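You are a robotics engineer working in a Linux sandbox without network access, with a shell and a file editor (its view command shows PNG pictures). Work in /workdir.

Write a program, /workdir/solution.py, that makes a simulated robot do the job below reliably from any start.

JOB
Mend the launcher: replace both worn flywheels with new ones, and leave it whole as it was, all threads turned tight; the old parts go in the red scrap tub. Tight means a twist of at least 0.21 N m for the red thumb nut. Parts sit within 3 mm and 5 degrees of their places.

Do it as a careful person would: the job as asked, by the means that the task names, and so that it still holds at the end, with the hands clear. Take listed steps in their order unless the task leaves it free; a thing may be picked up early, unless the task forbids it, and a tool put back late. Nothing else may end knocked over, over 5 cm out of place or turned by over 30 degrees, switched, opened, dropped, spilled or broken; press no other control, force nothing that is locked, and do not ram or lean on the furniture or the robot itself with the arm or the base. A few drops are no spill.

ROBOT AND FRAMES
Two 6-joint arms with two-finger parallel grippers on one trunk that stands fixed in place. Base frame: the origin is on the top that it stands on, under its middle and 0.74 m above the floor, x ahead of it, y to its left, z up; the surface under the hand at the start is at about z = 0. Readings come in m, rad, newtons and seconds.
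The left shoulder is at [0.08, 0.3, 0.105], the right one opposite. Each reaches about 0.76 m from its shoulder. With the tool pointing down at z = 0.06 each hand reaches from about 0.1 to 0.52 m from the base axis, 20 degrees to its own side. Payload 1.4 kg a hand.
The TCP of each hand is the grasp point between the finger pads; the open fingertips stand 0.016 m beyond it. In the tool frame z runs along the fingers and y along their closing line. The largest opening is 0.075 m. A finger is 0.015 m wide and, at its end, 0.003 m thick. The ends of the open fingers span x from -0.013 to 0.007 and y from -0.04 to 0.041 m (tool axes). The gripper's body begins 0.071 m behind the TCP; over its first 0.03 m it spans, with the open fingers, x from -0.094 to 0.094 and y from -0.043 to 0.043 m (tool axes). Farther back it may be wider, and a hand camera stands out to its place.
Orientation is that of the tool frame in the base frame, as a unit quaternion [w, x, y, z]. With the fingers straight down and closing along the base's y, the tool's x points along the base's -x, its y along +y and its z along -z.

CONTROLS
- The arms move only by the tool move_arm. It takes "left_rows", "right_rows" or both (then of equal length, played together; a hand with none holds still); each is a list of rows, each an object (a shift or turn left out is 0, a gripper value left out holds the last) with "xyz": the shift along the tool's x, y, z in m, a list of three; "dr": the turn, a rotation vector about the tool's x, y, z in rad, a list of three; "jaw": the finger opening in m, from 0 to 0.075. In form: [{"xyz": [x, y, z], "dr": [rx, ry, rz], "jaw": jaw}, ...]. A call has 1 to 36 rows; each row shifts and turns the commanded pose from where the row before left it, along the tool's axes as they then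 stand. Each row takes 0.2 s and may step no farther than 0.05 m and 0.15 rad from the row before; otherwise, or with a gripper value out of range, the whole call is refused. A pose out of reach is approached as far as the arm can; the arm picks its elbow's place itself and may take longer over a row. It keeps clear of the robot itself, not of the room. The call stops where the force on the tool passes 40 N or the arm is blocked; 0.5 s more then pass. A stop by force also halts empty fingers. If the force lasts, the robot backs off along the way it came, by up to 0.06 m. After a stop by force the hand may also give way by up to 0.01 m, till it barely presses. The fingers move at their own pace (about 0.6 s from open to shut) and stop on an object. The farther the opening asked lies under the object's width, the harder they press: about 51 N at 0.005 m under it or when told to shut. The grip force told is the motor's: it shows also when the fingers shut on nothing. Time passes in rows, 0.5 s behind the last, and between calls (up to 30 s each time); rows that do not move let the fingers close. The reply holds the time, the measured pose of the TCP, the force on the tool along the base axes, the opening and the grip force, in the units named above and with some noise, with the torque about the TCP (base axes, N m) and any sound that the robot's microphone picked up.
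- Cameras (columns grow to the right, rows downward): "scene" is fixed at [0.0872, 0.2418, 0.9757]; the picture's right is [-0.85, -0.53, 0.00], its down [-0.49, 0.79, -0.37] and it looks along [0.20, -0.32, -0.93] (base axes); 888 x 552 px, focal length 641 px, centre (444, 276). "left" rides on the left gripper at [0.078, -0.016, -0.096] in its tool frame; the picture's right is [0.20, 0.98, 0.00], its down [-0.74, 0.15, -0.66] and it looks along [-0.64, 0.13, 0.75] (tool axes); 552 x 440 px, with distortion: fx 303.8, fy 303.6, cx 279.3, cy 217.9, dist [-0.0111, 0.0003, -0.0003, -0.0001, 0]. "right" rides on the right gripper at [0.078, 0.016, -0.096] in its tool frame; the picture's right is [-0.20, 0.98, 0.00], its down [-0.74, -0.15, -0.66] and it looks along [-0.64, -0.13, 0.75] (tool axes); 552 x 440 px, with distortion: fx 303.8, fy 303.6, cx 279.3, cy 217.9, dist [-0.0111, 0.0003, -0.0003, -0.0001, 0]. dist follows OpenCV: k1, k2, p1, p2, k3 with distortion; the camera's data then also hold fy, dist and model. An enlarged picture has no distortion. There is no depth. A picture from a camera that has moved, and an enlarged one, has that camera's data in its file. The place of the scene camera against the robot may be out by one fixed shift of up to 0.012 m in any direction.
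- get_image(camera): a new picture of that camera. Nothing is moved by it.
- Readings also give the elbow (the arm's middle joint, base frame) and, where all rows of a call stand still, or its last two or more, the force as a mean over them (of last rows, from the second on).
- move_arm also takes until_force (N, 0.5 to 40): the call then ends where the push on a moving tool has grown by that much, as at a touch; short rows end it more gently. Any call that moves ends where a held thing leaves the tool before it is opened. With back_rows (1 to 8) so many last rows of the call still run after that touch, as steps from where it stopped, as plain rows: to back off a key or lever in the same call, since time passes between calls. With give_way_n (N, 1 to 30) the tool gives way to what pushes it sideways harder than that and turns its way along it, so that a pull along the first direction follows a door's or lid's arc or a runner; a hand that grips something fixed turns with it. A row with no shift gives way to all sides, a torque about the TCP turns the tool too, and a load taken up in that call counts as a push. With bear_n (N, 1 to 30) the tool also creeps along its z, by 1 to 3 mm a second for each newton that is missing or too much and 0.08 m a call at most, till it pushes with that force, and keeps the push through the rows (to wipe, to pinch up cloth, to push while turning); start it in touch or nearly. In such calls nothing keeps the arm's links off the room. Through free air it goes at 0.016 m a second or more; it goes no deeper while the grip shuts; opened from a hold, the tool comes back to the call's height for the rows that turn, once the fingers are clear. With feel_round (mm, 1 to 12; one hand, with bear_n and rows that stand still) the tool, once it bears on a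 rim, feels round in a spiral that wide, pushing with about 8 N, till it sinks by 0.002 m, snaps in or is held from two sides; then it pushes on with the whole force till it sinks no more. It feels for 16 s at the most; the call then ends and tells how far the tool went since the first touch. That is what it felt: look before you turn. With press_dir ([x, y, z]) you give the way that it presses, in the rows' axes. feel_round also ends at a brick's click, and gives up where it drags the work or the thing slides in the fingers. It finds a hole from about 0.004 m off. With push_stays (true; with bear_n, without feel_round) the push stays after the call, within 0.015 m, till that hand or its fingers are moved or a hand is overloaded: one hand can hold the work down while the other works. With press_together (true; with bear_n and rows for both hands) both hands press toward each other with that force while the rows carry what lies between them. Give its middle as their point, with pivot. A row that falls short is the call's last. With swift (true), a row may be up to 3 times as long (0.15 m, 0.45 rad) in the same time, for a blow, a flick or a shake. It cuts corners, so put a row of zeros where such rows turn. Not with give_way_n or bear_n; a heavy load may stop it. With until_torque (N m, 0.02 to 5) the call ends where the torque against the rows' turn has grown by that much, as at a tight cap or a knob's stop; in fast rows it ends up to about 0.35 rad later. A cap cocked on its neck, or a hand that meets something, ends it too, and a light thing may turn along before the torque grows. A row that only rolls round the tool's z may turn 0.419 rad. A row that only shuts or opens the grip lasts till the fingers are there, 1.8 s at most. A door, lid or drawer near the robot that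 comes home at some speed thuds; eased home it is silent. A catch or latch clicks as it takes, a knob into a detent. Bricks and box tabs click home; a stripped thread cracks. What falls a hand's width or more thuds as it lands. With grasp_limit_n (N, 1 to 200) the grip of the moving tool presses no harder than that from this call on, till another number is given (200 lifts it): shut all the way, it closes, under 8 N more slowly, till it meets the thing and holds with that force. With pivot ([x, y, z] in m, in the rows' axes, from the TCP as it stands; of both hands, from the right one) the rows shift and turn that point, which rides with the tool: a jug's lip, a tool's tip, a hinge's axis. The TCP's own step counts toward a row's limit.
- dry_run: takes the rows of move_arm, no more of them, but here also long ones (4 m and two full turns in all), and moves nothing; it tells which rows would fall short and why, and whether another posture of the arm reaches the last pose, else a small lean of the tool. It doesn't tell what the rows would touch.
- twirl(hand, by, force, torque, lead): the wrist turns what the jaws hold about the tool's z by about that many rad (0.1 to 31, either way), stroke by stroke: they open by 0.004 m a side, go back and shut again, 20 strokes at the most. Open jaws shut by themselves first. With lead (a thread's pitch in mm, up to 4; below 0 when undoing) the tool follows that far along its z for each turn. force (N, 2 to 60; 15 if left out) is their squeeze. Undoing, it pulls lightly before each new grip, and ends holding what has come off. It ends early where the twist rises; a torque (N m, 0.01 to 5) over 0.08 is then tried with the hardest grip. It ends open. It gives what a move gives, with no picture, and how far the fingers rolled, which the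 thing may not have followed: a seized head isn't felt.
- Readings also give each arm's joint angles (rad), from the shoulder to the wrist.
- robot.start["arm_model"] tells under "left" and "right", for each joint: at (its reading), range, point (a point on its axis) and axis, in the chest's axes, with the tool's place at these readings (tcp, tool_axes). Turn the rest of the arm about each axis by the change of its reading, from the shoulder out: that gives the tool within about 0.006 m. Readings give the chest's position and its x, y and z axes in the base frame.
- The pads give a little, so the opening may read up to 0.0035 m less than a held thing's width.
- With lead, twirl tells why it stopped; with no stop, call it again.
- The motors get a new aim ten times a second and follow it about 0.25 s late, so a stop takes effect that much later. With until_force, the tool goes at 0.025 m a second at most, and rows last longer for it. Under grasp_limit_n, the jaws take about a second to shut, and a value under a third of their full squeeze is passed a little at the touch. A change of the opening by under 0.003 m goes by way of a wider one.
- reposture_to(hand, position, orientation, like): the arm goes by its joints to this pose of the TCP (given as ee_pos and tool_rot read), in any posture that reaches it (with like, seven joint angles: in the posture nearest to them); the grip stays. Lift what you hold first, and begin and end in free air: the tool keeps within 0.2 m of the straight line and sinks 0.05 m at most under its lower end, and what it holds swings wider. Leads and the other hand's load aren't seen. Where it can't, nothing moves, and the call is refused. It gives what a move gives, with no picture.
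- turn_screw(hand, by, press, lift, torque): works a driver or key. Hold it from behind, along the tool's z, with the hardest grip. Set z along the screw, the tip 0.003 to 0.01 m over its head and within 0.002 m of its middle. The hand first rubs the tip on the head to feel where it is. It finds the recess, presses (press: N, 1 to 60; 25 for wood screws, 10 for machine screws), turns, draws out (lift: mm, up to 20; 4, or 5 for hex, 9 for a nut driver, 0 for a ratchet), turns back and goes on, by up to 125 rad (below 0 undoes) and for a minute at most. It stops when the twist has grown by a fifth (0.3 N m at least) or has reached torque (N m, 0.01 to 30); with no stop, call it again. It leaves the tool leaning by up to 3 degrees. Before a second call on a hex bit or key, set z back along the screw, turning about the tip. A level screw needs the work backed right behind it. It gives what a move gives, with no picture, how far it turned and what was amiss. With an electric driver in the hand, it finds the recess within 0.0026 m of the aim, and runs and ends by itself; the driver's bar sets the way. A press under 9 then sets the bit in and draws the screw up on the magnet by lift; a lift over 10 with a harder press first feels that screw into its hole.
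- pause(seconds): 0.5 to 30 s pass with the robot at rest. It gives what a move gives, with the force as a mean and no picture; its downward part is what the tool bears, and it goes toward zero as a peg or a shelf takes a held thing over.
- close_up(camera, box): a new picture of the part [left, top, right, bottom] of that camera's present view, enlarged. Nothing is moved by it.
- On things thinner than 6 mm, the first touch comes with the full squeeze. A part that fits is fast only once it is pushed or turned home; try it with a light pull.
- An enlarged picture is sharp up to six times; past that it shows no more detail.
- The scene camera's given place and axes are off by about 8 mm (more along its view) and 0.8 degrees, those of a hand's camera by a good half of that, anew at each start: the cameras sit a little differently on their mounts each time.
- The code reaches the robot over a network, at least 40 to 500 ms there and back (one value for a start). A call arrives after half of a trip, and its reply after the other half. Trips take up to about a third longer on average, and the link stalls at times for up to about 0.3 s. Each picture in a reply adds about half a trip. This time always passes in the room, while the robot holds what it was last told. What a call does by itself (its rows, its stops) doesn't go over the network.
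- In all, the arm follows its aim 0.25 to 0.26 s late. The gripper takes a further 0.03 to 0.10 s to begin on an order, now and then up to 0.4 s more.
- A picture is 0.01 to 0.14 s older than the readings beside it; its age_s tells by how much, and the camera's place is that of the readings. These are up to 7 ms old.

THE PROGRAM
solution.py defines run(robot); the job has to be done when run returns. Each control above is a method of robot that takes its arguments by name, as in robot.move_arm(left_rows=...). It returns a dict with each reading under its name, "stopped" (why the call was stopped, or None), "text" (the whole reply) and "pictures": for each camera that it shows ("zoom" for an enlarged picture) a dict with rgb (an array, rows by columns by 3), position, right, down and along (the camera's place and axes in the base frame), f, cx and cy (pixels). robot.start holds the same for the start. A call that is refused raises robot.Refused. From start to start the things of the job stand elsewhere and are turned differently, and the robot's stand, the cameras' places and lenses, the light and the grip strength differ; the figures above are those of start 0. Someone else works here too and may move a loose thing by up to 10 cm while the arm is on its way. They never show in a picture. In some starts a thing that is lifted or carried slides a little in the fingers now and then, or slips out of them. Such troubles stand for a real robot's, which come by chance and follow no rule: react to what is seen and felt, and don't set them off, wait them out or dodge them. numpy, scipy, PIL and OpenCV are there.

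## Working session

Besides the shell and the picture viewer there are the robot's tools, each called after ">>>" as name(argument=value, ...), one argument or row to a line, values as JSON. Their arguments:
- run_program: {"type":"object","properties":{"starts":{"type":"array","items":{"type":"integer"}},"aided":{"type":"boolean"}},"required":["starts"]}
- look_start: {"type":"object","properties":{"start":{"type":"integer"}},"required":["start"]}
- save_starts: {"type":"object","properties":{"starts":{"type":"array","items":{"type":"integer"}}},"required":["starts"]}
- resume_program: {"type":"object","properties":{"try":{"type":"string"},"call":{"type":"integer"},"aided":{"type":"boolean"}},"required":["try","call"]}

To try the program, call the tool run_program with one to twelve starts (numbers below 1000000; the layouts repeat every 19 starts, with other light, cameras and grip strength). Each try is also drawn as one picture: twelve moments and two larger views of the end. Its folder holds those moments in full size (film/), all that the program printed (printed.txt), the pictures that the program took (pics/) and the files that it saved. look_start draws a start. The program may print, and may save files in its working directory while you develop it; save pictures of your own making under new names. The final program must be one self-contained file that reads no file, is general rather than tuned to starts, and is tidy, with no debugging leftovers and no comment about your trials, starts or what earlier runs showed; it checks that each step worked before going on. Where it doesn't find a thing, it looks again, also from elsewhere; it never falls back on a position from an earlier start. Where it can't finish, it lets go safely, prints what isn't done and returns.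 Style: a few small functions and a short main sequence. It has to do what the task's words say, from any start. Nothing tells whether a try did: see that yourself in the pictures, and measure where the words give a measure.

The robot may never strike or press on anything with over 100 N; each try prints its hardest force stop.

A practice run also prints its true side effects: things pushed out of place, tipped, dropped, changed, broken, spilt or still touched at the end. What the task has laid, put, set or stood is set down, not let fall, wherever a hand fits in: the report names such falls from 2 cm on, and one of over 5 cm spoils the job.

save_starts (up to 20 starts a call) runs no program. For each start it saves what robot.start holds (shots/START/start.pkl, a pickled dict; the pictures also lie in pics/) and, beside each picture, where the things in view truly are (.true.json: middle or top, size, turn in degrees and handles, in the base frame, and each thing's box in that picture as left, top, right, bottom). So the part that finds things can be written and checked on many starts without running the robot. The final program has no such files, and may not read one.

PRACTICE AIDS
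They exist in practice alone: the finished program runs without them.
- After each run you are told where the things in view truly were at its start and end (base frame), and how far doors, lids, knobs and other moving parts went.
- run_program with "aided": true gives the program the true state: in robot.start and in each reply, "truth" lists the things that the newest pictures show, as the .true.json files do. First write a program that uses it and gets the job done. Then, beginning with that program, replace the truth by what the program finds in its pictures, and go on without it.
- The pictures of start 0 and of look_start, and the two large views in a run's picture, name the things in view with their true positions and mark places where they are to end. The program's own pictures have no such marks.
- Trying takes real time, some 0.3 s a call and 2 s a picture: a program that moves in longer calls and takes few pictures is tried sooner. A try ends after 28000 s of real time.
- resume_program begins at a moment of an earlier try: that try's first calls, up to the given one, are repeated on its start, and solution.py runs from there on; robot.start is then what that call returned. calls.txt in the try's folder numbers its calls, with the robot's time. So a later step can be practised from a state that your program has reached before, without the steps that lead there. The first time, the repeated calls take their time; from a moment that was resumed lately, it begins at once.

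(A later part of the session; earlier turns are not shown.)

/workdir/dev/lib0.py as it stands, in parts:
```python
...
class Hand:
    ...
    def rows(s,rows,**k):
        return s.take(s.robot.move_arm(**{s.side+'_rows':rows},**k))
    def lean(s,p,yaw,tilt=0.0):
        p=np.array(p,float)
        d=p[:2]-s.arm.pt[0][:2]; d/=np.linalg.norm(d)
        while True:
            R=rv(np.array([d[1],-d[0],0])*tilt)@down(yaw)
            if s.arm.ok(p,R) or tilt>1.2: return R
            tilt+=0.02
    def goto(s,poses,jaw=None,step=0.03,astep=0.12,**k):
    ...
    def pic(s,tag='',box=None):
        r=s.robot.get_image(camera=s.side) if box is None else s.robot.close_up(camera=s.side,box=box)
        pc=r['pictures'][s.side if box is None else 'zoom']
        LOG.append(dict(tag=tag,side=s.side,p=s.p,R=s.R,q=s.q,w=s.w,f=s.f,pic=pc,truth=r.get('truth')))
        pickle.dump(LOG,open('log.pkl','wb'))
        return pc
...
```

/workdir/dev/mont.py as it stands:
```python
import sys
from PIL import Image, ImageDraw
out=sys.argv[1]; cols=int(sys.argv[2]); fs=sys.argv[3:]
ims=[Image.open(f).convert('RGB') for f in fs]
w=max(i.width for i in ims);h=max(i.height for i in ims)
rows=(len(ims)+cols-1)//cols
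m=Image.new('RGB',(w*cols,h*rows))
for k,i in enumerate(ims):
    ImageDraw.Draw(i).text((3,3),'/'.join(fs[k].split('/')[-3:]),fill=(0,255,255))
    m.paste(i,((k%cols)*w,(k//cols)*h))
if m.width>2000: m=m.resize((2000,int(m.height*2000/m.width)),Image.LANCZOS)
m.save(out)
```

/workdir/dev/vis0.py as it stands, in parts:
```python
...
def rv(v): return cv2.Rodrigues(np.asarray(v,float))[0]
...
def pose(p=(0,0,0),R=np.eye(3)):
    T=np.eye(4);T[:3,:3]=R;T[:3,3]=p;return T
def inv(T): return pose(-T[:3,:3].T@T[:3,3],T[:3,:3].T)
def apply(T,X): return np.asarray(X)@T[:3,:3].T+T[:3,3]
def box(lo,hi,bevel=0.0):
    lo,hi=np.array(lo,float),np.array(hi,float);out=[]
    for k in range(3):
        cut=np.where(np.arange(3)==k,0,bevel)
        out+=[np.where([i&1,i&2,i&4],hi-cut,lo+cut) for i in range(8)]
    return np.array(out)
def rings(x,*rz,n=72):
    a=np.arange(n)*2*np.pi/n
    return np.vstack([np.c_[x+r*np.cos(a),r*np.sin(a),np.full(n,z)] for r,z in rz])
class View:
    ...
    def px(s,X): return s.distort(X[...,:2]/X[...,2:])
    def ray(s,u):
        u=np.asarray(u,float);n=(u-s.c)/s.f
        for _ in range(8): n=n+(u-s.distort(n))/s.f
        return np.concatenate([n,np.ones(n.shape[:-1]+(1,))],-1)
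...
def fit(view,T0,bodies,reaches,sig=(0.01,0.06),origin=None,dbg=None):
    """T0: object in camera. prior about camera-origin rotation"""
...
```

View /tmp/a.png

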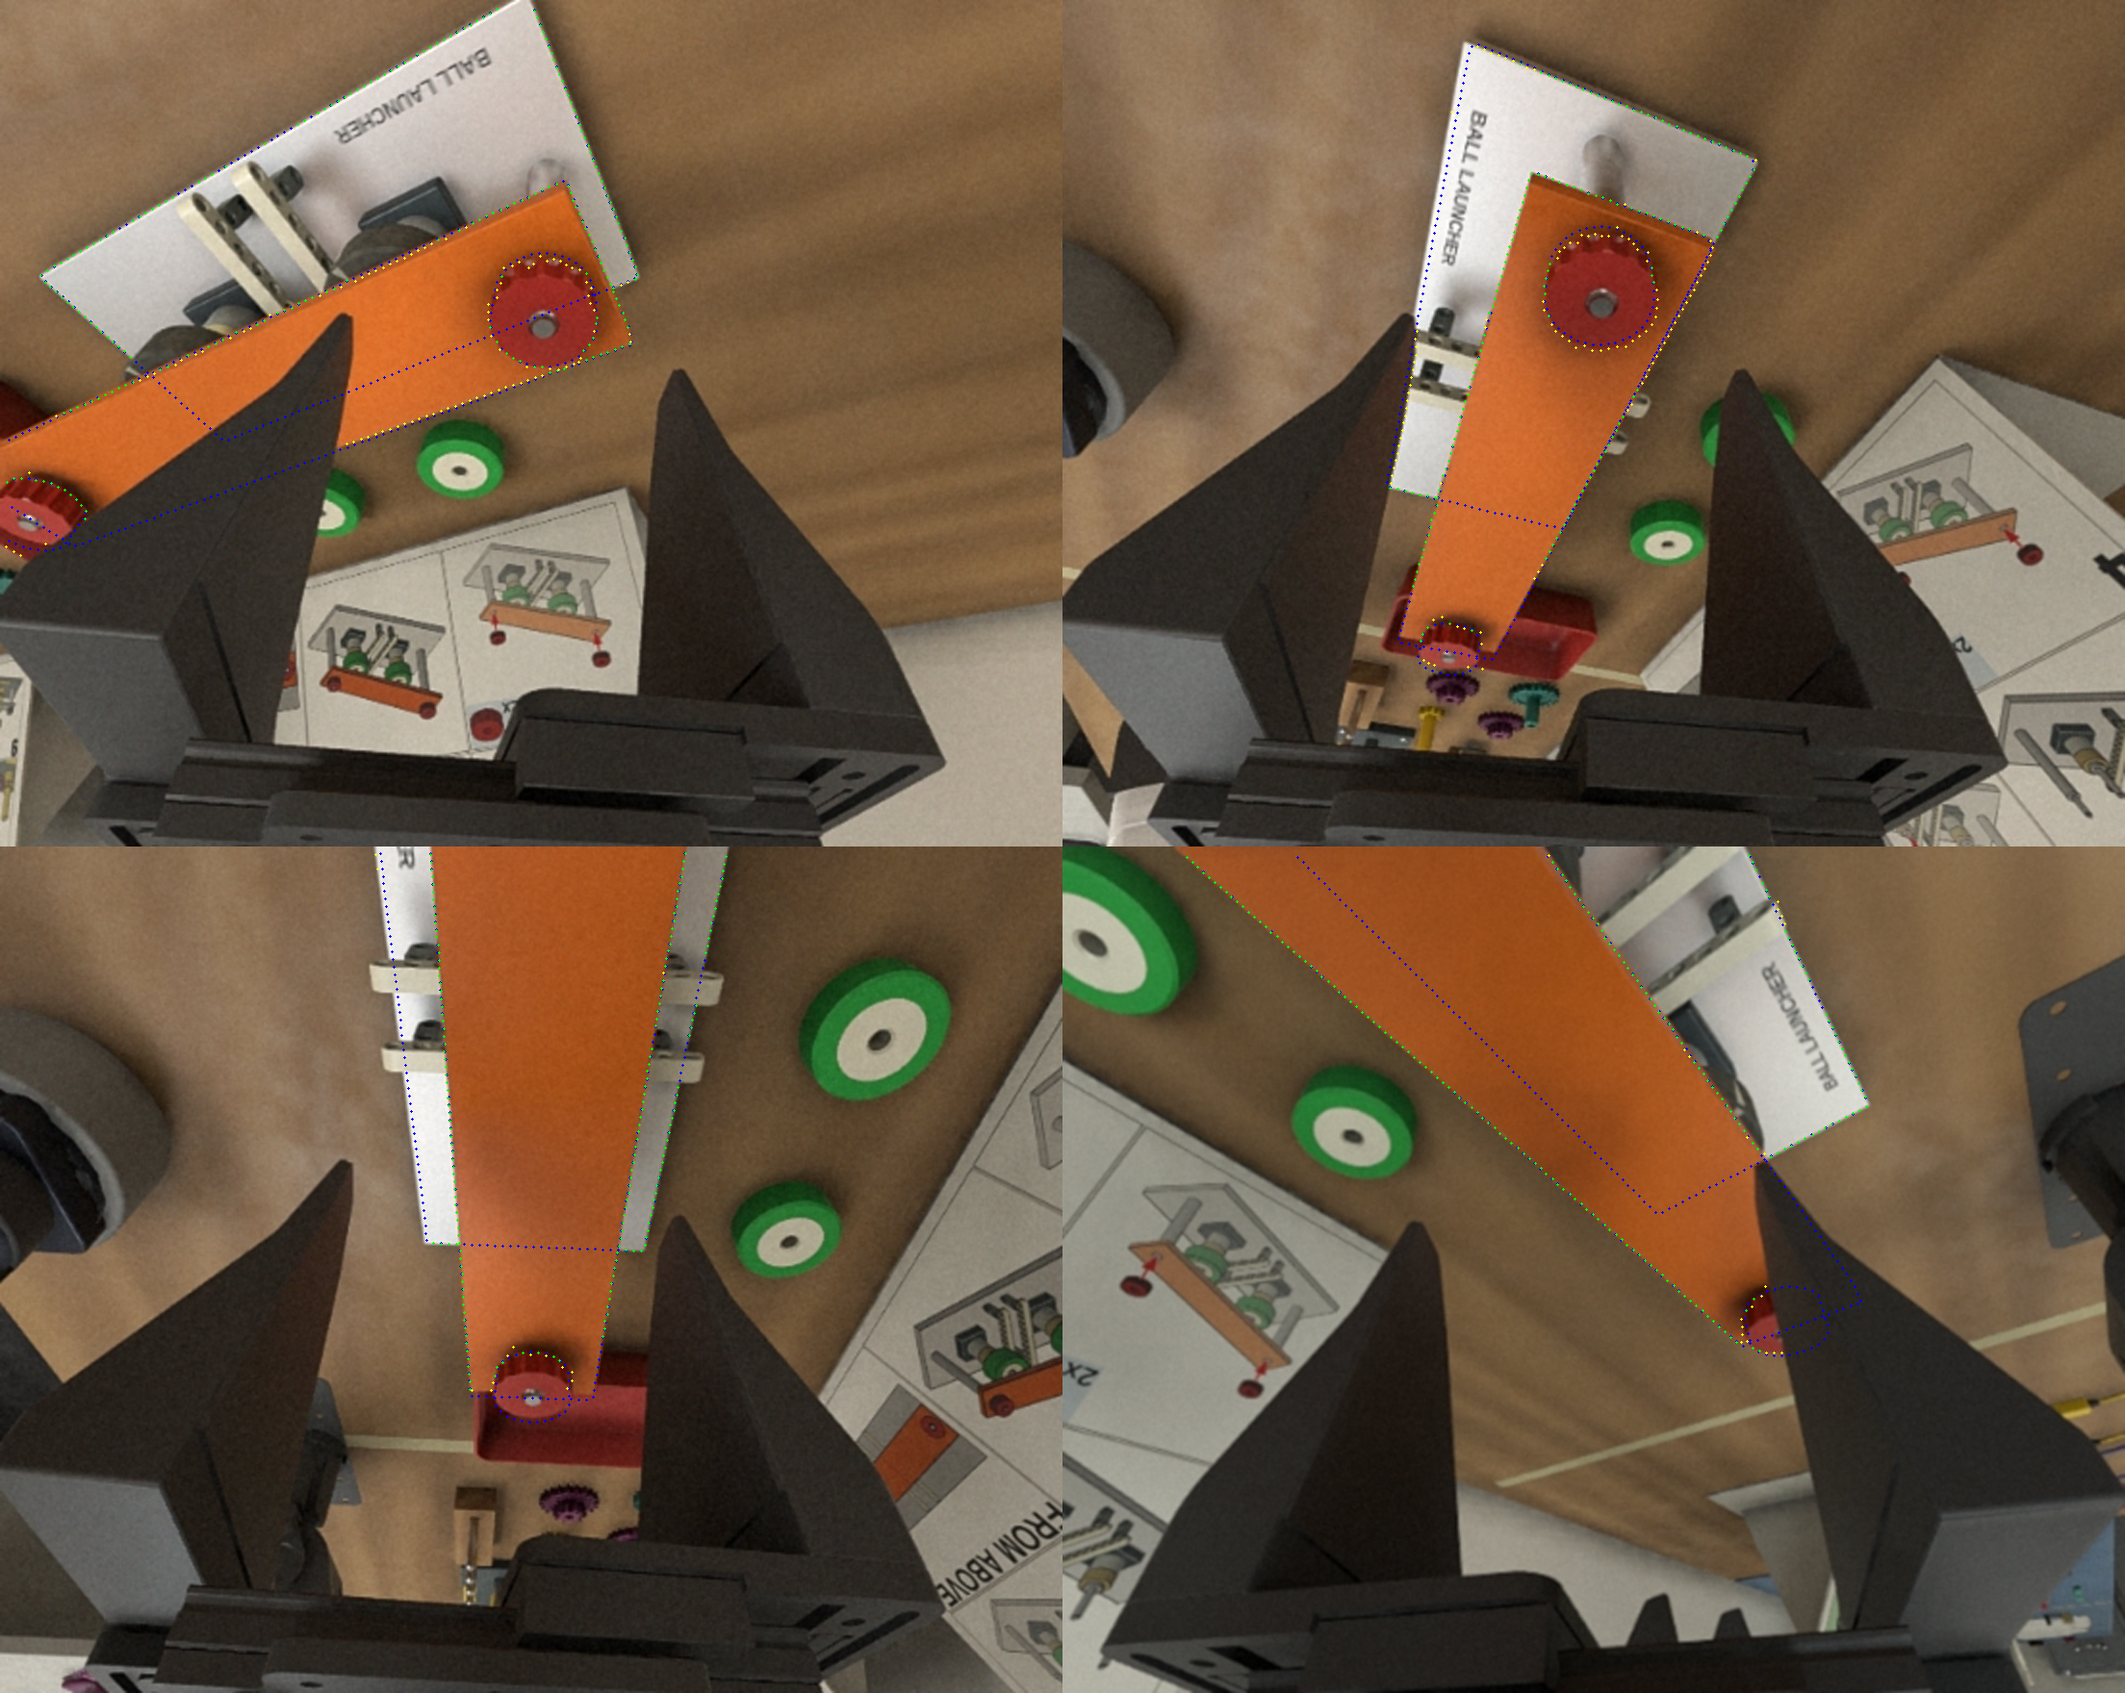

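```bash
cd /workdir/dev; cat > t2.py <<'EOF'
from vis0 import *
import vis0,pickle,sys
np.set_printoptions(precision=2,suppress=True,linewidth=170)
F=pickle.load(open('fit1.pkl','rb'))
V=[View(f[2]['pic']) for f in F]
def rect(a,b,z): return np.array([[x,y,z] for x in(-a,a) for y in(-b,b)])
def trial(z,ins,gb,zg=0.1):
    B=[(box([-.128,-.026,zg],[.128,.026,zg+.008],gb),['orange'],['table','light'],1),
       (rect(.13-ins,.06-ins,z),['light'],['table'],1)]
    c=[]
    for f,v in list(zip(F,V))[::2]:
        T,info=fit(v,f[3],B,(10,6,3,3),sig=(0.05,0.2))
        c.append(np.mean(np.minimum(np.abs(info['r']),1)))
    return np.mean(c)
for z in (0.006,0.008,0.01,0.012):
    print(z,[round(trial(z,ins,0.0005),3) for ins in (0,0.0004,0.0008,0.0012)])
for gb in (0,0.0003,0.0006,0.001,0.0015): print(gb,trial(0.008,0.0004,gb))
EOF
python3 t2.py
```

```text
0.006 [np.float64(0.266), np.float64(0.259), np.float64(0.259), np.float64(0.264)]
0.008 [np.float64(0.271), np.float64(0.268), np.float64(0.265), np.float64(0.273)]
0.01 [np.float64(0.264), np.float64(0.269), np.float64(0.27), np.float64(0.27)]
0.012 [np.float64(0.25), np.float64(0.25), np.float64(0.264), np.float64(0.271)]
0 0.2628858815484431
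0.0003 0.26856767827052686
0.0006 0.26861599066444086
0.001 0.2706817706045926
0.0015 0.2654166561975082
```

```bash
cd /workdir; cat > dev/e2.py <<'EOF'
def proj(p,X):
    d=np.array(X)-p['position']; z=d@p['along']
    return np.array([p['cx']+p['f']*(d@p['right'])/z,p['cy']+p['f']*(d@p['down'])/z]),z
def run(robot):
    T={}
    for t in robot.start['truth']: T.setdefault(t['name'],[]).append(t)
    p=robot.start['pictures']['scene']; out=[]
    def zoom(X,r):
        u,z=proj(p,X); h=p['f']*r/z
        rr=robot.close_up(camera='scene',box=[int(max(0,u[0]-h*1.6)),int(max(0,u[1]-h)),int(min(888,u[0]+h*1.6)),int(min(552,u[1]+h))]); out.append(rr['pictures']['zoom'])
    zoom(T['launcher base'][0]['centre'],0.11)
    for t in T['worn flywheel']: zoom(np.array(t['centre'])-[0,0,0.02],0.05)
    for t in T['red thumb nut']: zoom(t['centre'],0.025)
    zoom(T['new flywheel'][0]['centre'],0.03)
    pickle.dump(out,open('zooms.pkl','wb'))
EOF
cat dev/lib0.py dev/e2.py > solution.py
```

```text
(no output)
```

>>> run_program(
  starts=[6,16],
  aided=true,
)

```text
start 6: the program ran to its end; ended at 1 s after 6 calls; force stops 0; side effects: none; picture: runs/004_start6/film.png
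truly, at the start (base frame, m): launcher base middle [0.291, 0.057, 0.062], turned -99.0 degrees; wheel guard middle [0.291, 0.057, 0.104], turned -99.0 degrees; new flywheel middle [0.382, 0.289, 0.01], turned -155.0 degrees; new flywheel middle [0.427, 0.113, 0.01], turned -167.0 degrees; red thumb nut middle [0.308, 0.165, 0.115], turned -99.0 degrees; red thumb nut middle [0.275, -0.052, 0.115], turned -99.0 degrees; worn flywheel middle [0.299, 0.107, 0.069], turned -99.0 degrees; worn flywheel middle [0.284, 0.006, 0.069], turned -99.0 degrees; drum gear middle [0.422, -0.305, 0.018], turned -79.0 degrees; double gear middle [0.337, -0.315, 0.01], turned -73.0 degrees; double gear middle [0.412, -0.395, 0.01], turned -56.0 degrees; crank pinion middle [0.332, -0.4, 0.028], turned -90.0 degrees; axle block middle [0.252, -0.365, 0.011], turned -90.0 degrees; scrap tub middle [0.332, -0.145, 0.018], turned -90.0 degrees; bearing bridge middle [0.402, -0.6, 0.016], turned -90.0 degrees; bridge rest middle [0.402, -0.6, 0.006], turned -90.0 degrees
truly, at the end (base frame, m): launcher base middle [0.291, 0.057, 0.062], turned -99.0 degrees; wheel guard middle [0.291, 0.057, 0.104], turned -99.0 degrees; new flywheel middle [0.382, 0.289, 0.01], turned -155.0 degrees; new flywheel middle [0.427, 0.113, 0.01], turned -167.0 degrees; red thumb nut middle [0.308, 0.165, 0.115], turned -99.0 degrees; red thumb nut middle [0.275, -0.052, 0.115], turned -99.0 degrees; worn flywheel middle [0.299, 0.107, 0.069], turned -99.0 degrees; worn flywheel middle [0.284, 0.006, 0.069], turned -99.0 degrees; drum gear middle [0.422, -0.305, 0.018], turned -79.0 degrees; double gear middle [0.337, -0.315, 0.01], turned -73.0 degrees; double gear middle [0.412, -0.395, 0.01],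 turned -56.0 degrees; crank pinion middle [0.332, -0.4, 0.028], turned -90.0 degrees; axle block middle [0.252, -0.365, 0.011], turned -90.0 degrees; scrap tub middle [0.332, -0.145, 0.018], turned -90.0 degrees; bearing bridge middle [0.402, -0.6, 0.016], turned -90.0 degrees; bridge rest middle [0.402, -0.6, 0.006], turned -90.0 degrees

start 16: the program ran to its end; ended at 3 s after 6 calls; force stops 0; side effects: none; picture: runs/004_start16/film.png
truly, at the start (base frame, m): launcher base middle [0.247, 0.086, 0.062], turned -72.0 degrees; wheel guard middle [0.247, 0.086, 0.104], turned -72.0 degrees; new flywheel middle [0.412, 0.009, 0.01], turned 46.0 degrees; new flywheel middle [0.249, 0.29, 0.01], turned 53.0 degrees; red thumb nut middle [0.213, 0.191, 0.115], turned -72.0 degrees; red thumb nut middle [0.282, -0.018, 0.115], turned -72.0 degrees; worn flywheel middle [0.231, 0.135, 0.069], turned -72.0 degrees; worn flywheel middle [0.263, 0.038, 0.069], turned -72.0 degrees; red scrap tub top [0.332, -0.145, 0.004], turned -90.0 degrees; drum gear middle [0.422, -0.305, 0.018], turned -79.0 degrees; double gear middle [0.337, -0.315, 0.01], turned -73.0 degrees; double gear middle [0.412, -0.395, 0.01], turned -56.0 degrees; crank pinion middle [0.332, -0.4, 0.028], turned -90.0 degrees; steel axle middle [0.252, -0.32, 0.035], turned -90.0 degrees; steel axle middle [0.252, -0.35, 0.035], turned -90.0 degrees; axle block middle [0.252, -0.365, 0.011], turned -90.0 degrees
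truly, at the end (base frame, m): launcher base middle [0.247, 0.086, 0.062], turned -72.0 degrees; wheel guard middle [0.247, 0.086, 0.104], turned -72.0 degrees; new flywheel middle [0.412, 0.009, 0.01], turned 46.0 degrees; new flywheel middle [0.249, 0.29, 0.01], turned 53.0 degrees; red thumb nut middle [0.213, 0.191, 0.115], turned -72.0 degrees; red thumb nut middle [0.282, -0.018, 0.115], turned -72.0 degrees; worn flywheel middle [0.231, 0.135, 0.069], turned -72.0 degrees; worn flywheel middle [0.263, 0.038, 0.069], turned -72.0 degrees; red scrap tub top [0.332, -0.145, 0.004], turned -90.0 degrees; drum gear middle [0.422, -0.305, 0.018], turned -79.0 degrees; double gear middle [0.337, -0.315, 0.01], turned -73.0 degrees; double gear middle [0.412, -0.395, 0.01], turned -56.0 degrees; crank pinion middle [0.332, -0.4, 0.028], turned -90.0 degrees; steel axle middle [0.252, -0.32, 0.035], turned -90.0 degrees; steel axle middle [0.252, -0.35, 0.035], turned -90.0 degrees; axle block middle [0.252, -0.365, 0.011], turned -90.0 degrees
```

```bash
cd /workdir; python3 dev/mont.py /tmp/a.png 2 $(ls runs/004_start6/pics/*zoom.png | sed -n '1p;2p;4p;6p') $(ls runs/004_start16/pics/*zoom.png | sed -n '1p;3p')
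```

```text
(no output)
```

View /tmp/a.png

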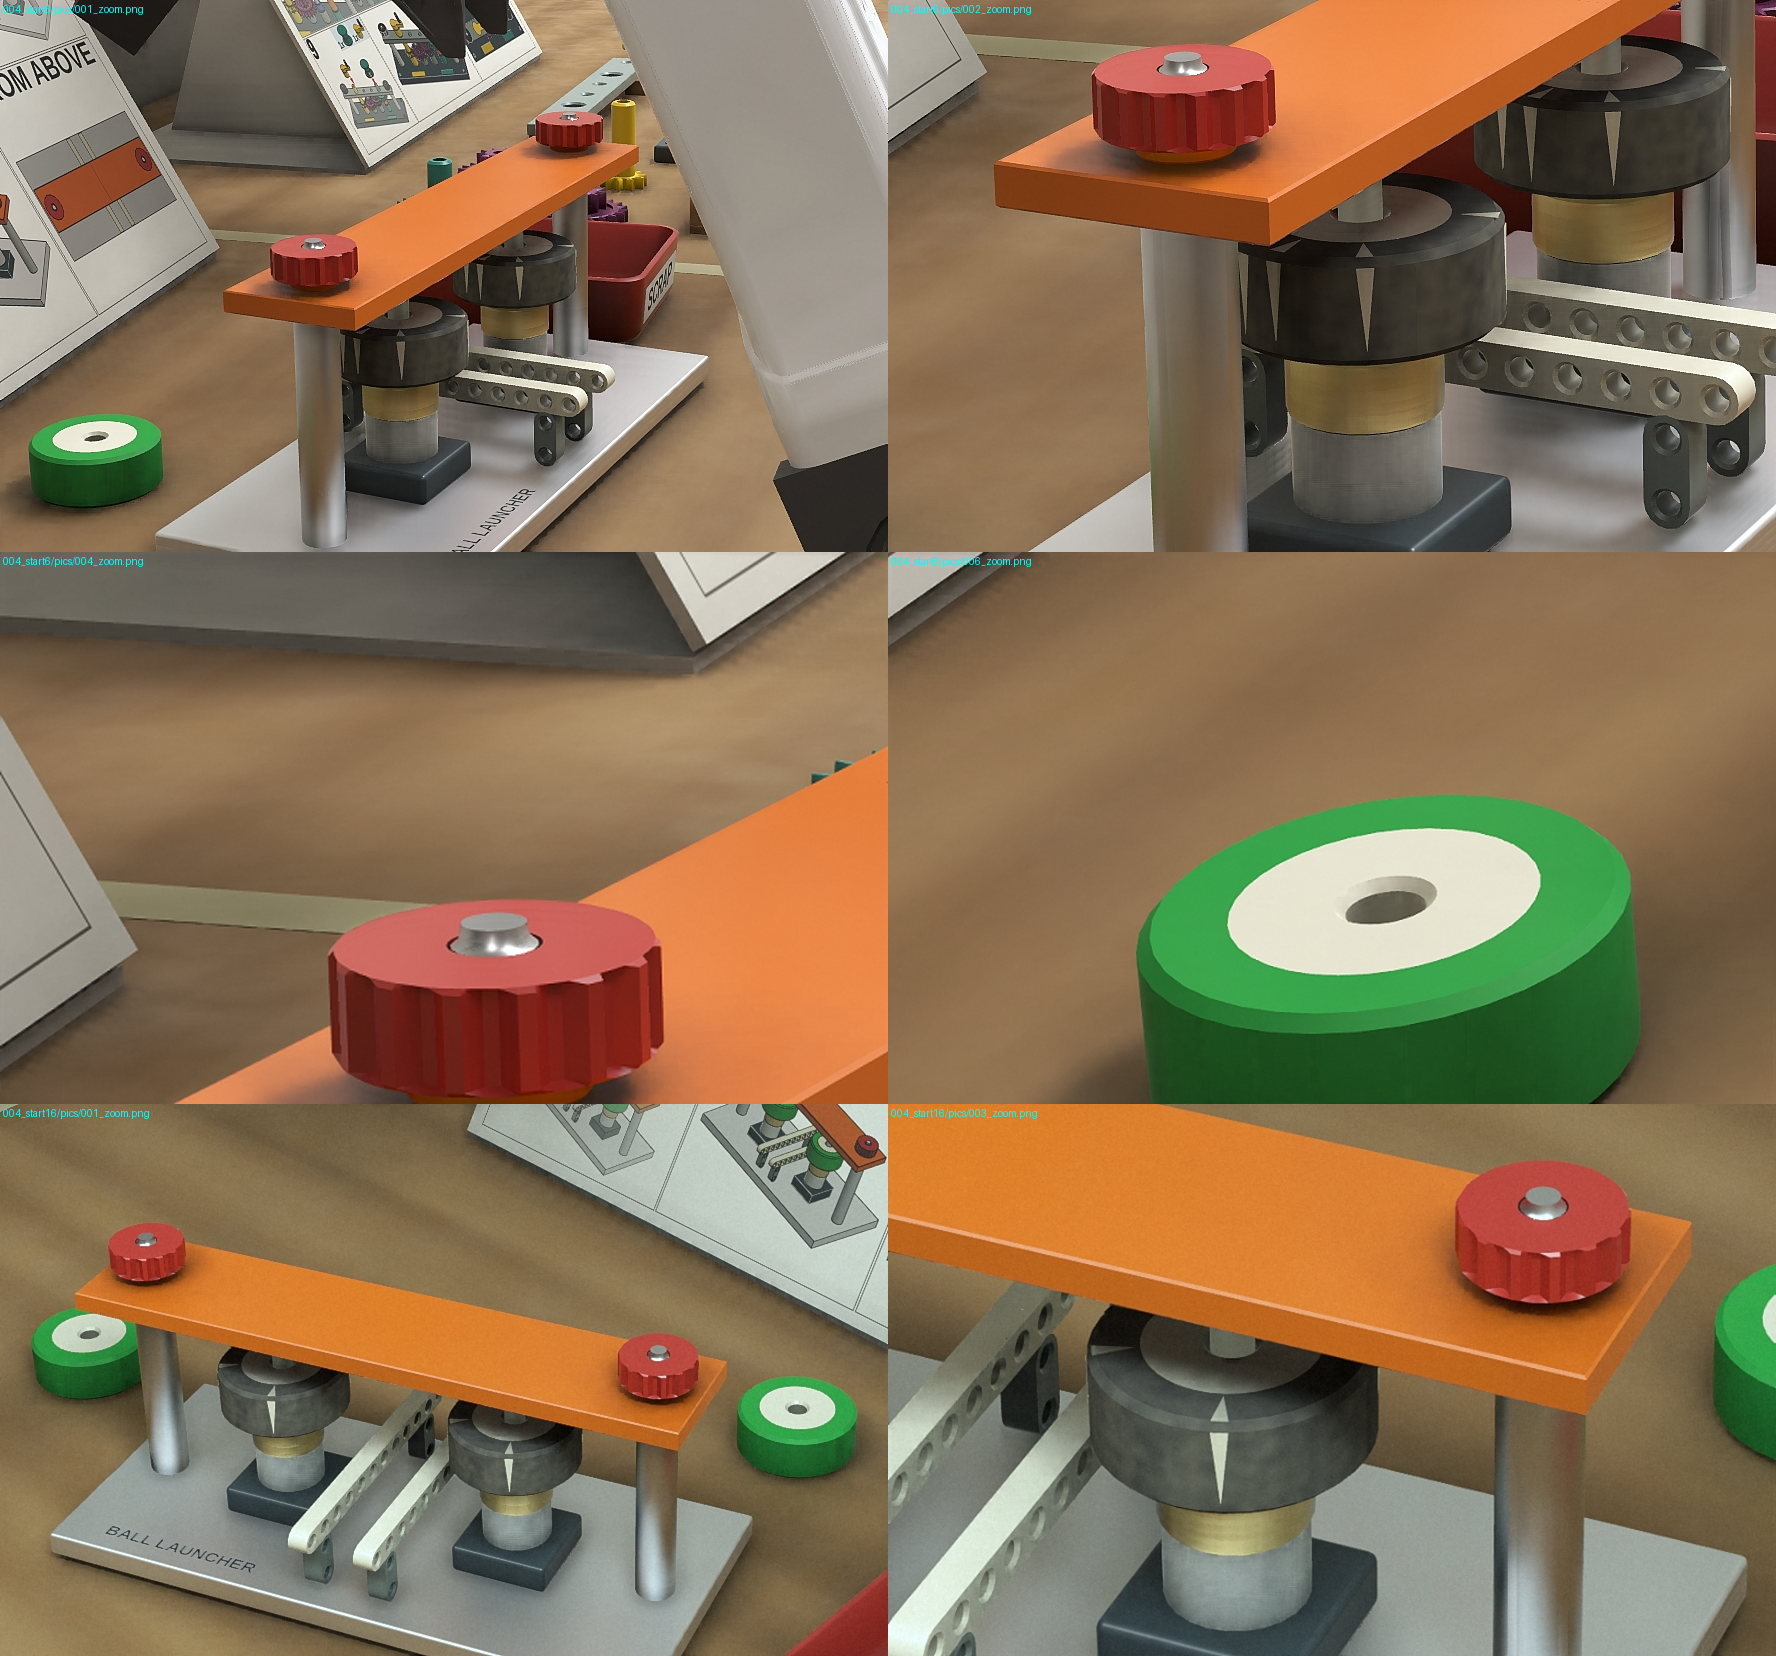

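```bash
cd /workdir/dev; cat > bund.py <<'EOF'
from vis0 import *
def sdist(view,T,pts,U,c=np.zeros(2)):
    X=apply(T,pts);X=X[X[:,2]>0.02];n=X[:,:2]/X[:,2:]
    idx=cv2.convexHull((n*1000).astype(np.float32),returnPoints=False)[:,0]
    n=n[np.r_[idx,idx[0]]];d=np.diff(n,axis=0);l=np.linalg.norm(d,axis=1);k=l>1e-7
    nor=np.c_[d[:,1],-d[:,0]][k]/l[k,None];v=n[:-1][k];nor*=np.sign(((v-v.mean(0))*nor).sum(1))[:,None]
    m=view.ray(U+c)[:,:2]
    return (m@nor.T-(v*nor).sum(1)).max(1)*view.f[0]
def bundle(views,Ts,make,par,free,rounds=3,reaches=(6,3,3),sig=(0.05,0.2),scale=0.4):
    par=dict(par)
    for rd in range(rounds):
        H=np.zeros((len(free),)*2);g=np.zeros(len(free));tot=[]
        for i,v in enumerate(views):
            B=make(par);T,info=fit(v,Ts[i],B,reaches,sig=sig);Ts[i]=T
            def res(T,par):
                B=make(par);c=np.array([par.get('cu',0),par.get('cv',0)])*1000
                return np.concatenate([sdist(v,T,B[b][0],info['U'][info['I']==b],c)-1000*par.get('bias%d'%b,0) for b in range(len(B)) if (info['I']==b).any()])
            r=res(T,par);J=[]
            for k in range(6):
                d=np.zeros(6);d[k]=1e-5;J.append((res(pose(d[:3],rv(d[3:]))@T,par)-r)/1e-5)
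            for k in free: J.append((res(T,{**par,k:par[k]+1e-5})-r)/1e-5)
            J=np.array(J).T;w=info['W']/(1+(r/scale)**2)
            A=J.T@(J*w[:,None]);b=J.T@(w*r);A[:6,:6]+=np.eye(6)*10
            S=np.linalg.solve(A[:6,:6],np.c_[A[:6,6:],b[:6]])
            H+=A[6:,6:]-A[6:,:6]@S[:,:-1];g+=b[6:]-A[6:,:6]@S[:,-1];tot.append(np.minimum(np.abs(r),1))
        d=-np.linalg.solve(H+np.eye(len(free))*1e5,g)*1.3
        for k,x in zip(free,d): par[k]+=x
        print('%.3f'%np.concatenate(tot).mean(),{k:round(float(par[k])*1000,2) for k in free},flush=True)
    return par
def rect(x0,x1,y0,y1,z): return np.array([[x,y,z] for x in(x0,x1) for y in(y0,y1)])
EOF
cat > t3.py <<'EOF'
from bund import *
import pickle
F=pickle.load(open('fit1.pkl','rb'))
V=[View(f[2]['pic']) for f in F];Ts=[f[3] for f in F]
def make(p):
    return [(box([-p['gl'],-p['gw'],p['g0']],[p['gl'],p['gw'],.108],p['gb']),['orange'],['table','light'],1),
   (rect(p['x0'],p['x1'],p['y0'],p['y1'],p['z']),['light'],['table'],1)]+[(rings(x,(p['nr'],p['n1']),(p['nr'],p['n0']),n=36),['red'],['orange','table'],.3) for x in (-.11,.11)]
par=dict(gl=.128,gw=.026,g0=.1,gb=.0005,x0=-.13,x1=.13,y0=-.06,y1=.06,z=.008,nr=.0147,n1=.1215,n0=.112,cu=0,cv=0,bias0=0,bias1=0)
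bundle(V,Ts,make,par,['gw','g0','x0','x1','y0','y1','z','nr','n1','n0'],rounds=10)
EOF
time python3 t3.py
```

```text
0.362 {'gw': 25.89, 'g0': 100.0, 'x0': -129.76, 'x1': 129.73, 'y0': -60.34, 'y1': 59.34, 'z': 10.32, 'nr': 14.62, 'n1': 121.82, 'n0': 112.04}
0.339 {'gw': 25.84, 'g0': 100.03, 'x0': -129.72, 'x1': 129.65, 'y0': -60.37, 'y1': 58.85, 'z': 11.41, 'nr': 14.6, 'n1': 121.92, 'n0': 112.15}
0.319 {'gw': 25.83, 'g0': 100.06, 'x0': -129.7, 'x1': 129.58, 'y0': -60.21, 'y1': 58.74, 'z': 12.0, 'nr': 14.62, 'n1': 121.92, 'n0': 112.25}
0.308 {'gw': 25.82, 'g0': 100.01, 'x0': -129.69, 'x1': 129.54, 'y0': -60.12, 'y1': 58.75, 'z': 12.1, 'nr': 14.63, 'n1': 121.91, 'n0': 112.27}
0.310 {'gw': 25.82, 'g0': 99.98, 'x0': -129.69, 'x1': 129.55, 'y0': -60.08, 'y1': 58.79, 'z': 12.1, 'nr': 14.64, 'n1': 121.89, 'n0': 112.27}
0.309 {'gw': 25.83, 'g0': 99.98, 'x0': -129.69, 'x1': 129.54, 'y0': -60.06, 'y1': 58.82, 'z': 12.11, 'nr': 14.64, 'n1': 121.89, 'n0': 112.27}
0.309 {'gw': 25.82, 'g0': 99.97, 'x0': -129.69, 'x1': 129.54, 'y0': -60.05, 'y1': 58.82, 'z': 12.1, 'nr': 14.64, 'n1': 121.89, 'n0': 112.27}
0.308 {'gw': 25.82, 'g0': 99.98, 'x0': -129.7, 'x1': 129.54, 'y0': -60.04, 'y1': 58.84, 'z': 12.08, 'nr': 14.64, 'n1': 121.9, 'n0': 112.27}
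0.310 {'gw': 25.83, 'g0': 99.98, 'x0': -129.7, 'x1': 129.54, 'y0': -60.03, 'y1': 58.85, 'z': 12.09, 'nr': 14.64, 'n1': 121.89, 'n0': 112.27}
0.308 {'gw': 25.83, 'g0': 99.97, 'x0': -129.69, 'x1': 129.55, 'y0': -60.02, 'y1': 58.85, 'z': 12.09, 'nr': 14.64, 'n1': 121.89, 'n0': 112.27}
real	0m25.979s
user	0m25.009s
sys	0m0.930s
```

```bash
cd /workdir/dev; cat > t4.py <<'EOF'
from vis0 import *
import pickle
from PIL import Image
np.set_printoptions(precision=2,suppress=True,linewidth=170)
ims=[]
for s in range(19):
    st=pickle.load(open(f'/workdir/shots/{s}/start.pkl','rb'))
    for h in ('left','right'):
        v=View(st['pictures'][h]);q=st[h+'_tool_rot']
        tool=pose(st[h+'_ee_pos'],Rot.from_quat(q[1:]+q[:1]).as_matrix());C=inv(tool)@v.T
        if h=='left' or s<3: print(s,h[0],C[:3,3]*1000,C[:3,2],C[:3,0],v.f,v.c,v.dist*100,v.rgb.shape)
        im=v.rgb.copy()
        for y in(-.0375,.0375):
            u=v.px(apply(inv(C),np.array([0,y,.016])));cv2.drawMarker(im,tuple(np.round(u).astype(int)),(0,255,255),cv2.MARKER_CROSS,9)
        ims.append(cv2.resize(im,(330,263),interpolation=cv2.INTER_AREA))
Image.fromarray(np.vstack([np.hstack(ims[i:i+6]) for i in range(0,36,6)])).save('/tmp/a.png')
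EOF
python3 t4.py
```

```text
0 l [ 78.16 -15.84 -95.77] [-0.64  0.13  0.75] [ 0.2   0.98 -0.  ] [303.8 303.6] [278.8 217.4] [-1.11  0.03 -0.03 -0.01  0.  ] (440, 552, 3)
0 r [ 78.19  17.2  -96.85] [-0.64 -0.13  0.75] [-0.2   0.98  0.  ] [303.8 303.6] [278.8 217.4] [-1.11  0.03 -0.03 -0.01  0.  ] (440, 552, 3)
1 l [ 77.39 -15.92 -94.48] [-0.64  0.13  0.75] [0.2  0.98 0.  ] [303.8 303.6] [278.8 217.4] [-1.11  0.03 -0.03 -0.01  0.  ] (440, 552, 3)
1 r [ 78.48  16.94 -97.07] [-0.64 -0.14  0.75] [-0.2   0.98  0.  ] [303.8 303.6] [278.8 217.4] [-1.11  0.03 -0.03 -0.01  0.  ] (440, 552, 3)
2 l [ 78.06 -16.19 -95.81] [-0.64  0.13  0.76] [ 0.2   0.98 -0.  ] [303.8 303.6] [278.8 217.4] [-1.11  0.03 -0.03 -0.01  0.  ] (440, 552, 3)
2 r [ 77.49  16.62 -97.15] [-0.64 -0.13  0.76] [-0.2   0.98  0.  ] [303.8 303.6] [278.8 217.4] [-1.11  0.03 -0.03 -0.01  0.  ] (440, 552, 3)
3 l [ 78.31 -15.81 -95.71] [-0.64  0.13  0.75] [0.2  0.98 0.  ] [303.8 303.6] [278.8 217.4] [-1.11  0.03 -0.03 -0.01  0.  ] (440, 552, 3)
4 l [ 78.33 -16.08 -95.51] [-0.64  0.13  0.75] [ 0.2   0.98 -0.  ] [303.8 303.6] [278.8 217.4] [-1.11  0.03 -0.03 -0.01  0.  ] (440, 552, 3)
5 l [ 78.04 -16.38 -95.47] [-0.64  0.14  0.75] [ 0.2   0.98 -0.  ] [303.8 303.6] [278.8 217.4] [-1.11  0.03 -0.03 -0.01  0.  ] (440, 552, 3)
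6 l [ 78.15 -16.18 -95.62] [-0.64  0.13  0.75] [ 0.2   0.98 -0.  ] [303.8 303.6] [278.8 217.4] [-1.11  0.03 -0.03 -0.01  0.  ] (440, 552, 3)
7 l [ 78.43 -16.63 -95.38] [-0.64  0.13  0.75] [ 0.2   0.98 -0.  ] [303.8 303.6] [278.8 217.4] [-1.11  0.03 -0.03 -0.01  0.  ] (440, 552, 3)
8 l [ 78.01 -16.59 -95.74] [-0.64  0.13  0.75] [0.2  0.98 0.  ] [303.8 303.6] [278.8 217.4] [-1.11  0.03 -0.03 -0.01  0.  ] (440, 552, 3)
9 l [ 78.44 -16.68 -95.56] [-0.64  0.13  0.75] [ 0.2   0.98 -0.  ] [303.8 303.6] [278.8 217.4] [-1.11  0.03 -0.03 -0.01  0.  ] (440, 552, 3)
10 l [ 78.52 -16.59 -95.83] [-0.64  0.13  0.75] [ 0.2   0.98 -0.  ] [303.8 303.6] [278.8 217.4] [-1.11  0.03 -0.03 -0.01  0.  ] (440, 552, 3)
11 l [ 78.05 -16.08 -95.61] [-0.64  0.13  0.75] [ 0.2   0.98 -0.  ] [303.8 303.6] [278.8 217.4] [-1.11  0.03 -0.03 -0.01  0.  ] (440, 552, 3)
12 l [ 78.14 -16.18 -95.67] [-0.64  0.13  0.75] [0.2  0.98 0.  ] [303.8 303.6] [278.8 217.4] [-1.11  0.03 -0.03 -0.01  0.  ] (440, 552, 3)
13 l [ 78.37 -16.39 -96.01] [-0.64  0.13  0.75] [0.2  0.98 0.  ] [303.8 303.6] [278.8 217.4] [-1.11  0.03 -0.03 -0.01  0.  ] (440, 552, 3)
14 l [ 78.16 -15.58 -95.56] [-0.64  0.13  0.75] [ 0.2   0.98 -0.  ] [303.8 303.6] [278.8 217.4] [-1.11  0.03 -0.03 -0.01  0.  ] (440, 552, 3)
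15 l [ 78.33 -16.28 -95.51] [-0.64  0.13  0.75] [ 0.2   0.98 -0.  ] [303.8 303.6] [278.8 217.4] [-1.11  0.03 -0.03 -0.01  0.  ] (440, 552, 3)
16 l [ 78.23 -16.39 -95.64] [-0.64  0.13  0.75] [ 0.2   0.98 -0.  ] [303.8 303.6] [278.8 217.4] [-1.11  0.03 -0.03 -0.01  0.  ] (440, 552, 3)
17 l [ 78.44 -16.18 -95.71] [-0.64  0.13  0.75] [ 0.2   0.98 -0.  ] [303.8 303.6] [278.8 217.4] [-1.11  0.03 -0.03 -0.01  0.  ] (440, 552, 3)
18 l [ 78.12 -16.23 -95.82] [-0.64  0.13  0.75] [ 0.2   0.98 -0.  ] [303.8 303.6] [278.8 217.4] [-1.11  0.03 -0.03 -0.01  0.  ] (440, 552, 3)
```

View /tmp/a.png

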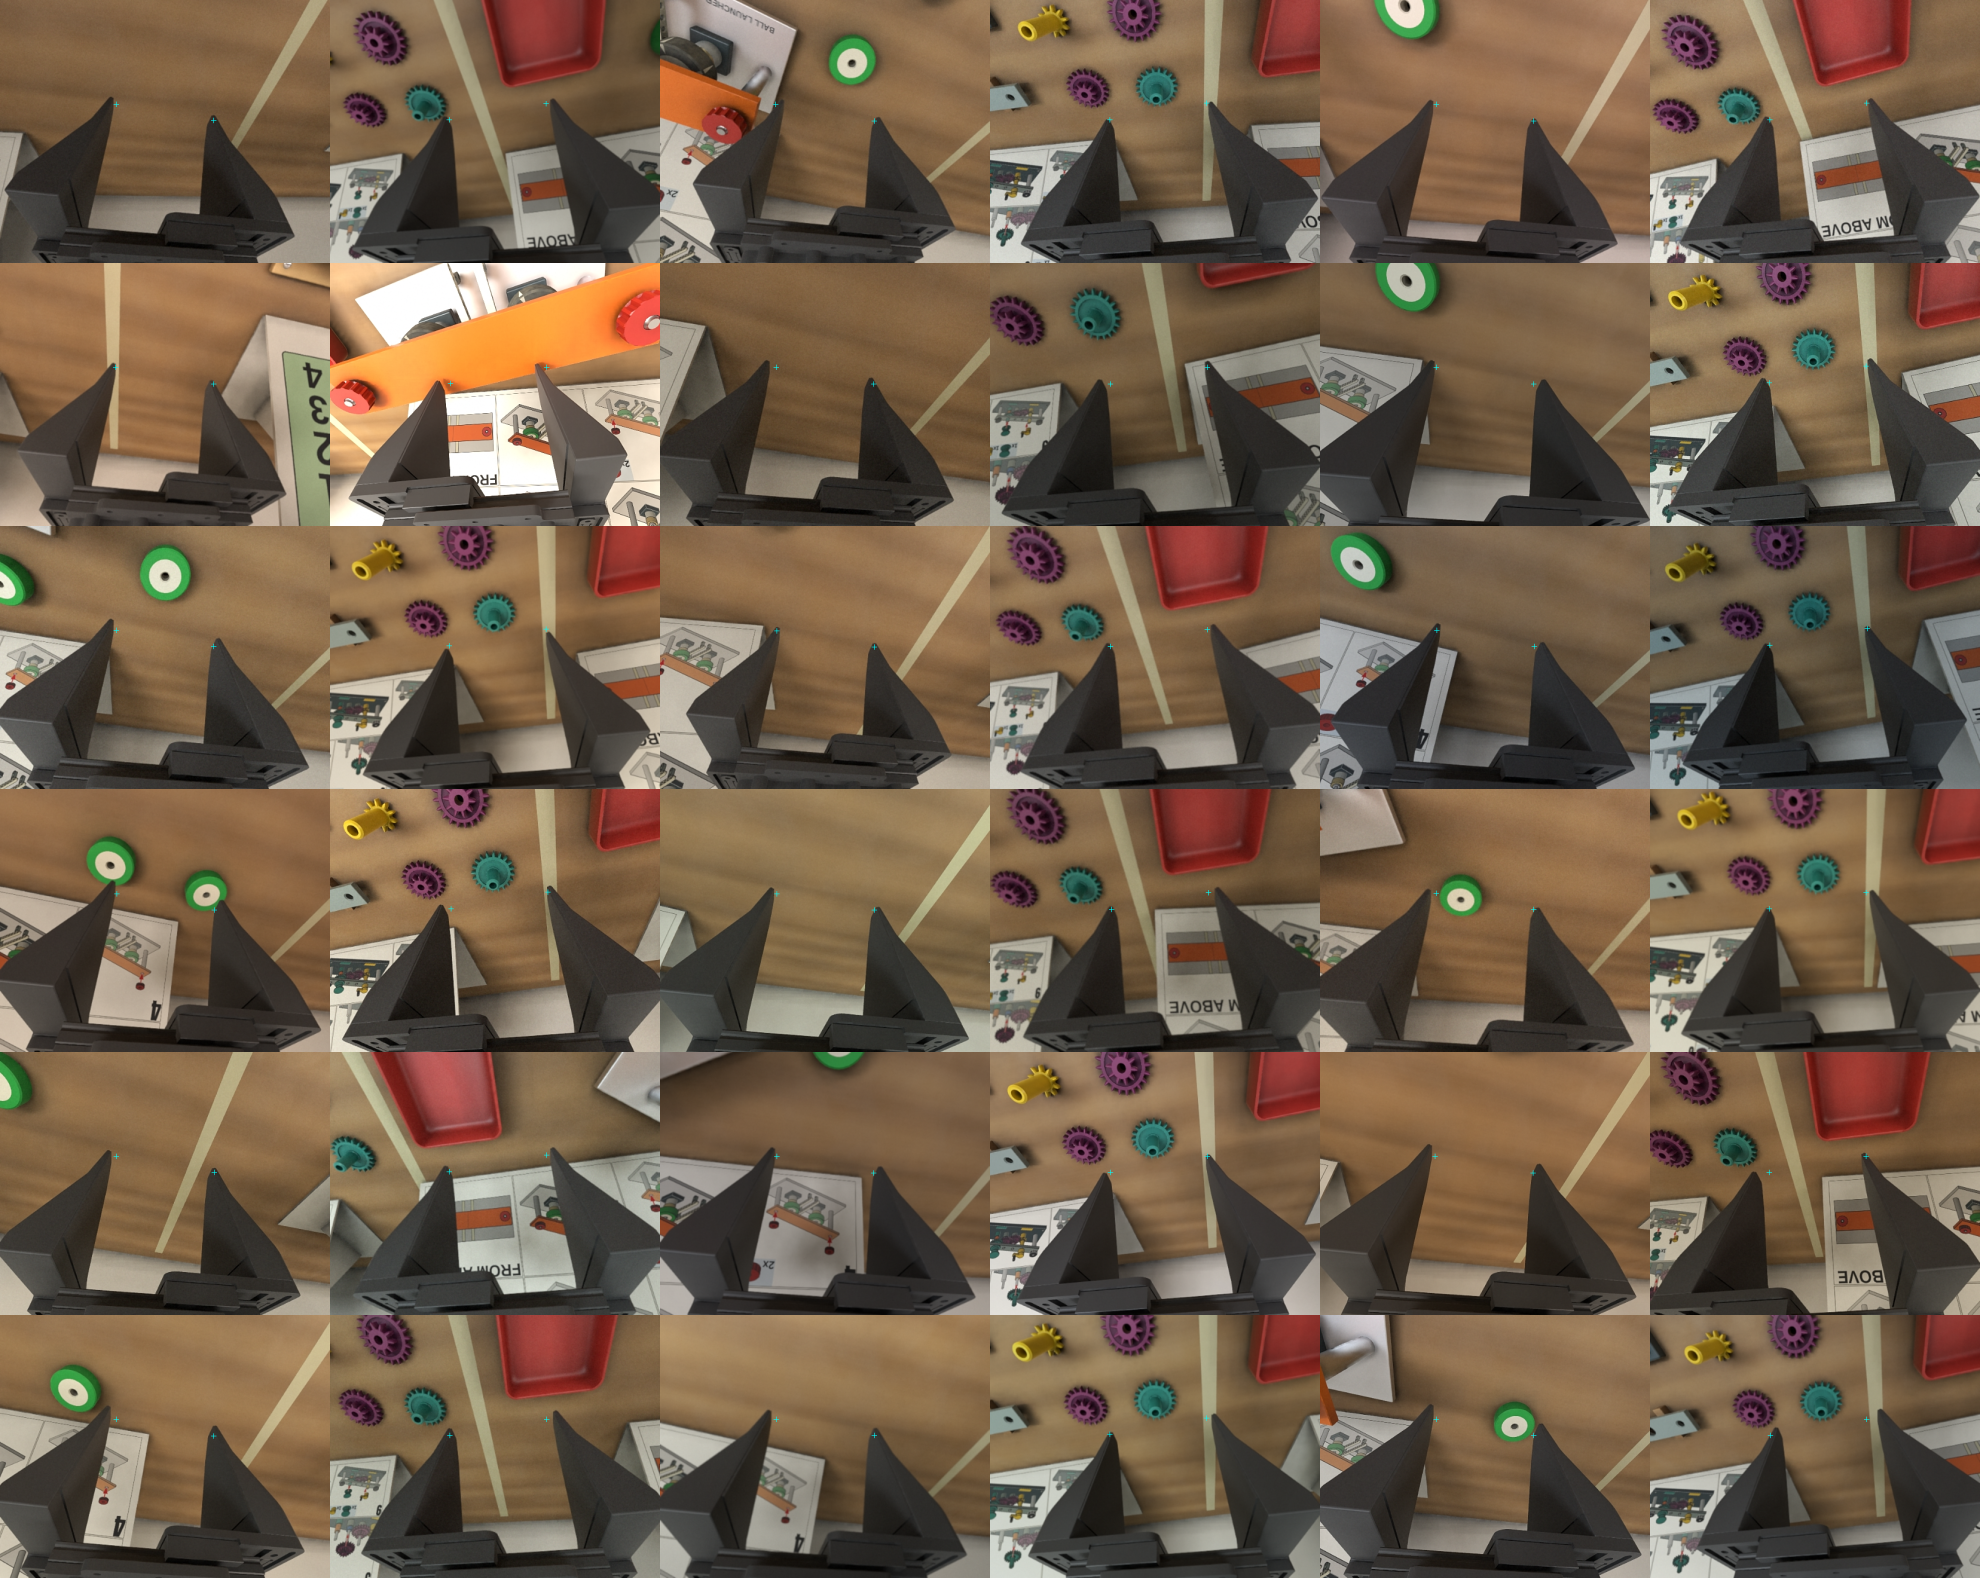

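```bash
cd /workdir; cat > dev/e3.py <<'EOF'
def run(robot):
    L=Hand(robot,'left');R=Hand(robot,'right')
    T={}
    for t in robot.start['truth']: T.setdefault(t['name'],[]).append(t)
    sg={'left':1,'right':-1}
    for H in (L,R):
        p=H.p+[0,0,0.07]; H.goto([(p,H.lean(p,0))])
    for H in (L,R):
        p=np.array([0.3,0.3*sg[H.side],0.17]); H.goto([(p,H.lean(p,0)@rv([0,0,0]))])
        for j in (0.05,0.025,0.0,0.075):
            H.rows([{'jaw':j}]); H.pic('jaw')
        H.pic('jawz',[150,130,400,250])
        nuts=sorted([np.array(t['centre']) for t in T['red thumb nut']],key=lambda c:-c[1]*sg[H.side])
        base=H.arm.pt[0]
        p=nuts[0]+[0,0,0.05]; yaw=np.arctan2(p[1]-base[1],p[0]-base[0])
        H.goto([(p,H.lean(p,yaw))])
        H.rows([{'dr':[0,0,-0.4]}]*4)
        for k in range(5):
            H.pic('roll')
            if k<4: H.rows([{'dr':[0,0,0.4]}]*2)
        H.rows([{'dr':[0,0,-0.4]}]*4)
        p=np.array([0.3,0.33*sg[H.side],0.2]);H.goto([(p,H.lean(p,0))])
EOF
cat dev/lib0.py dev/e3.py > solution.py
```

```text
(no output)
```

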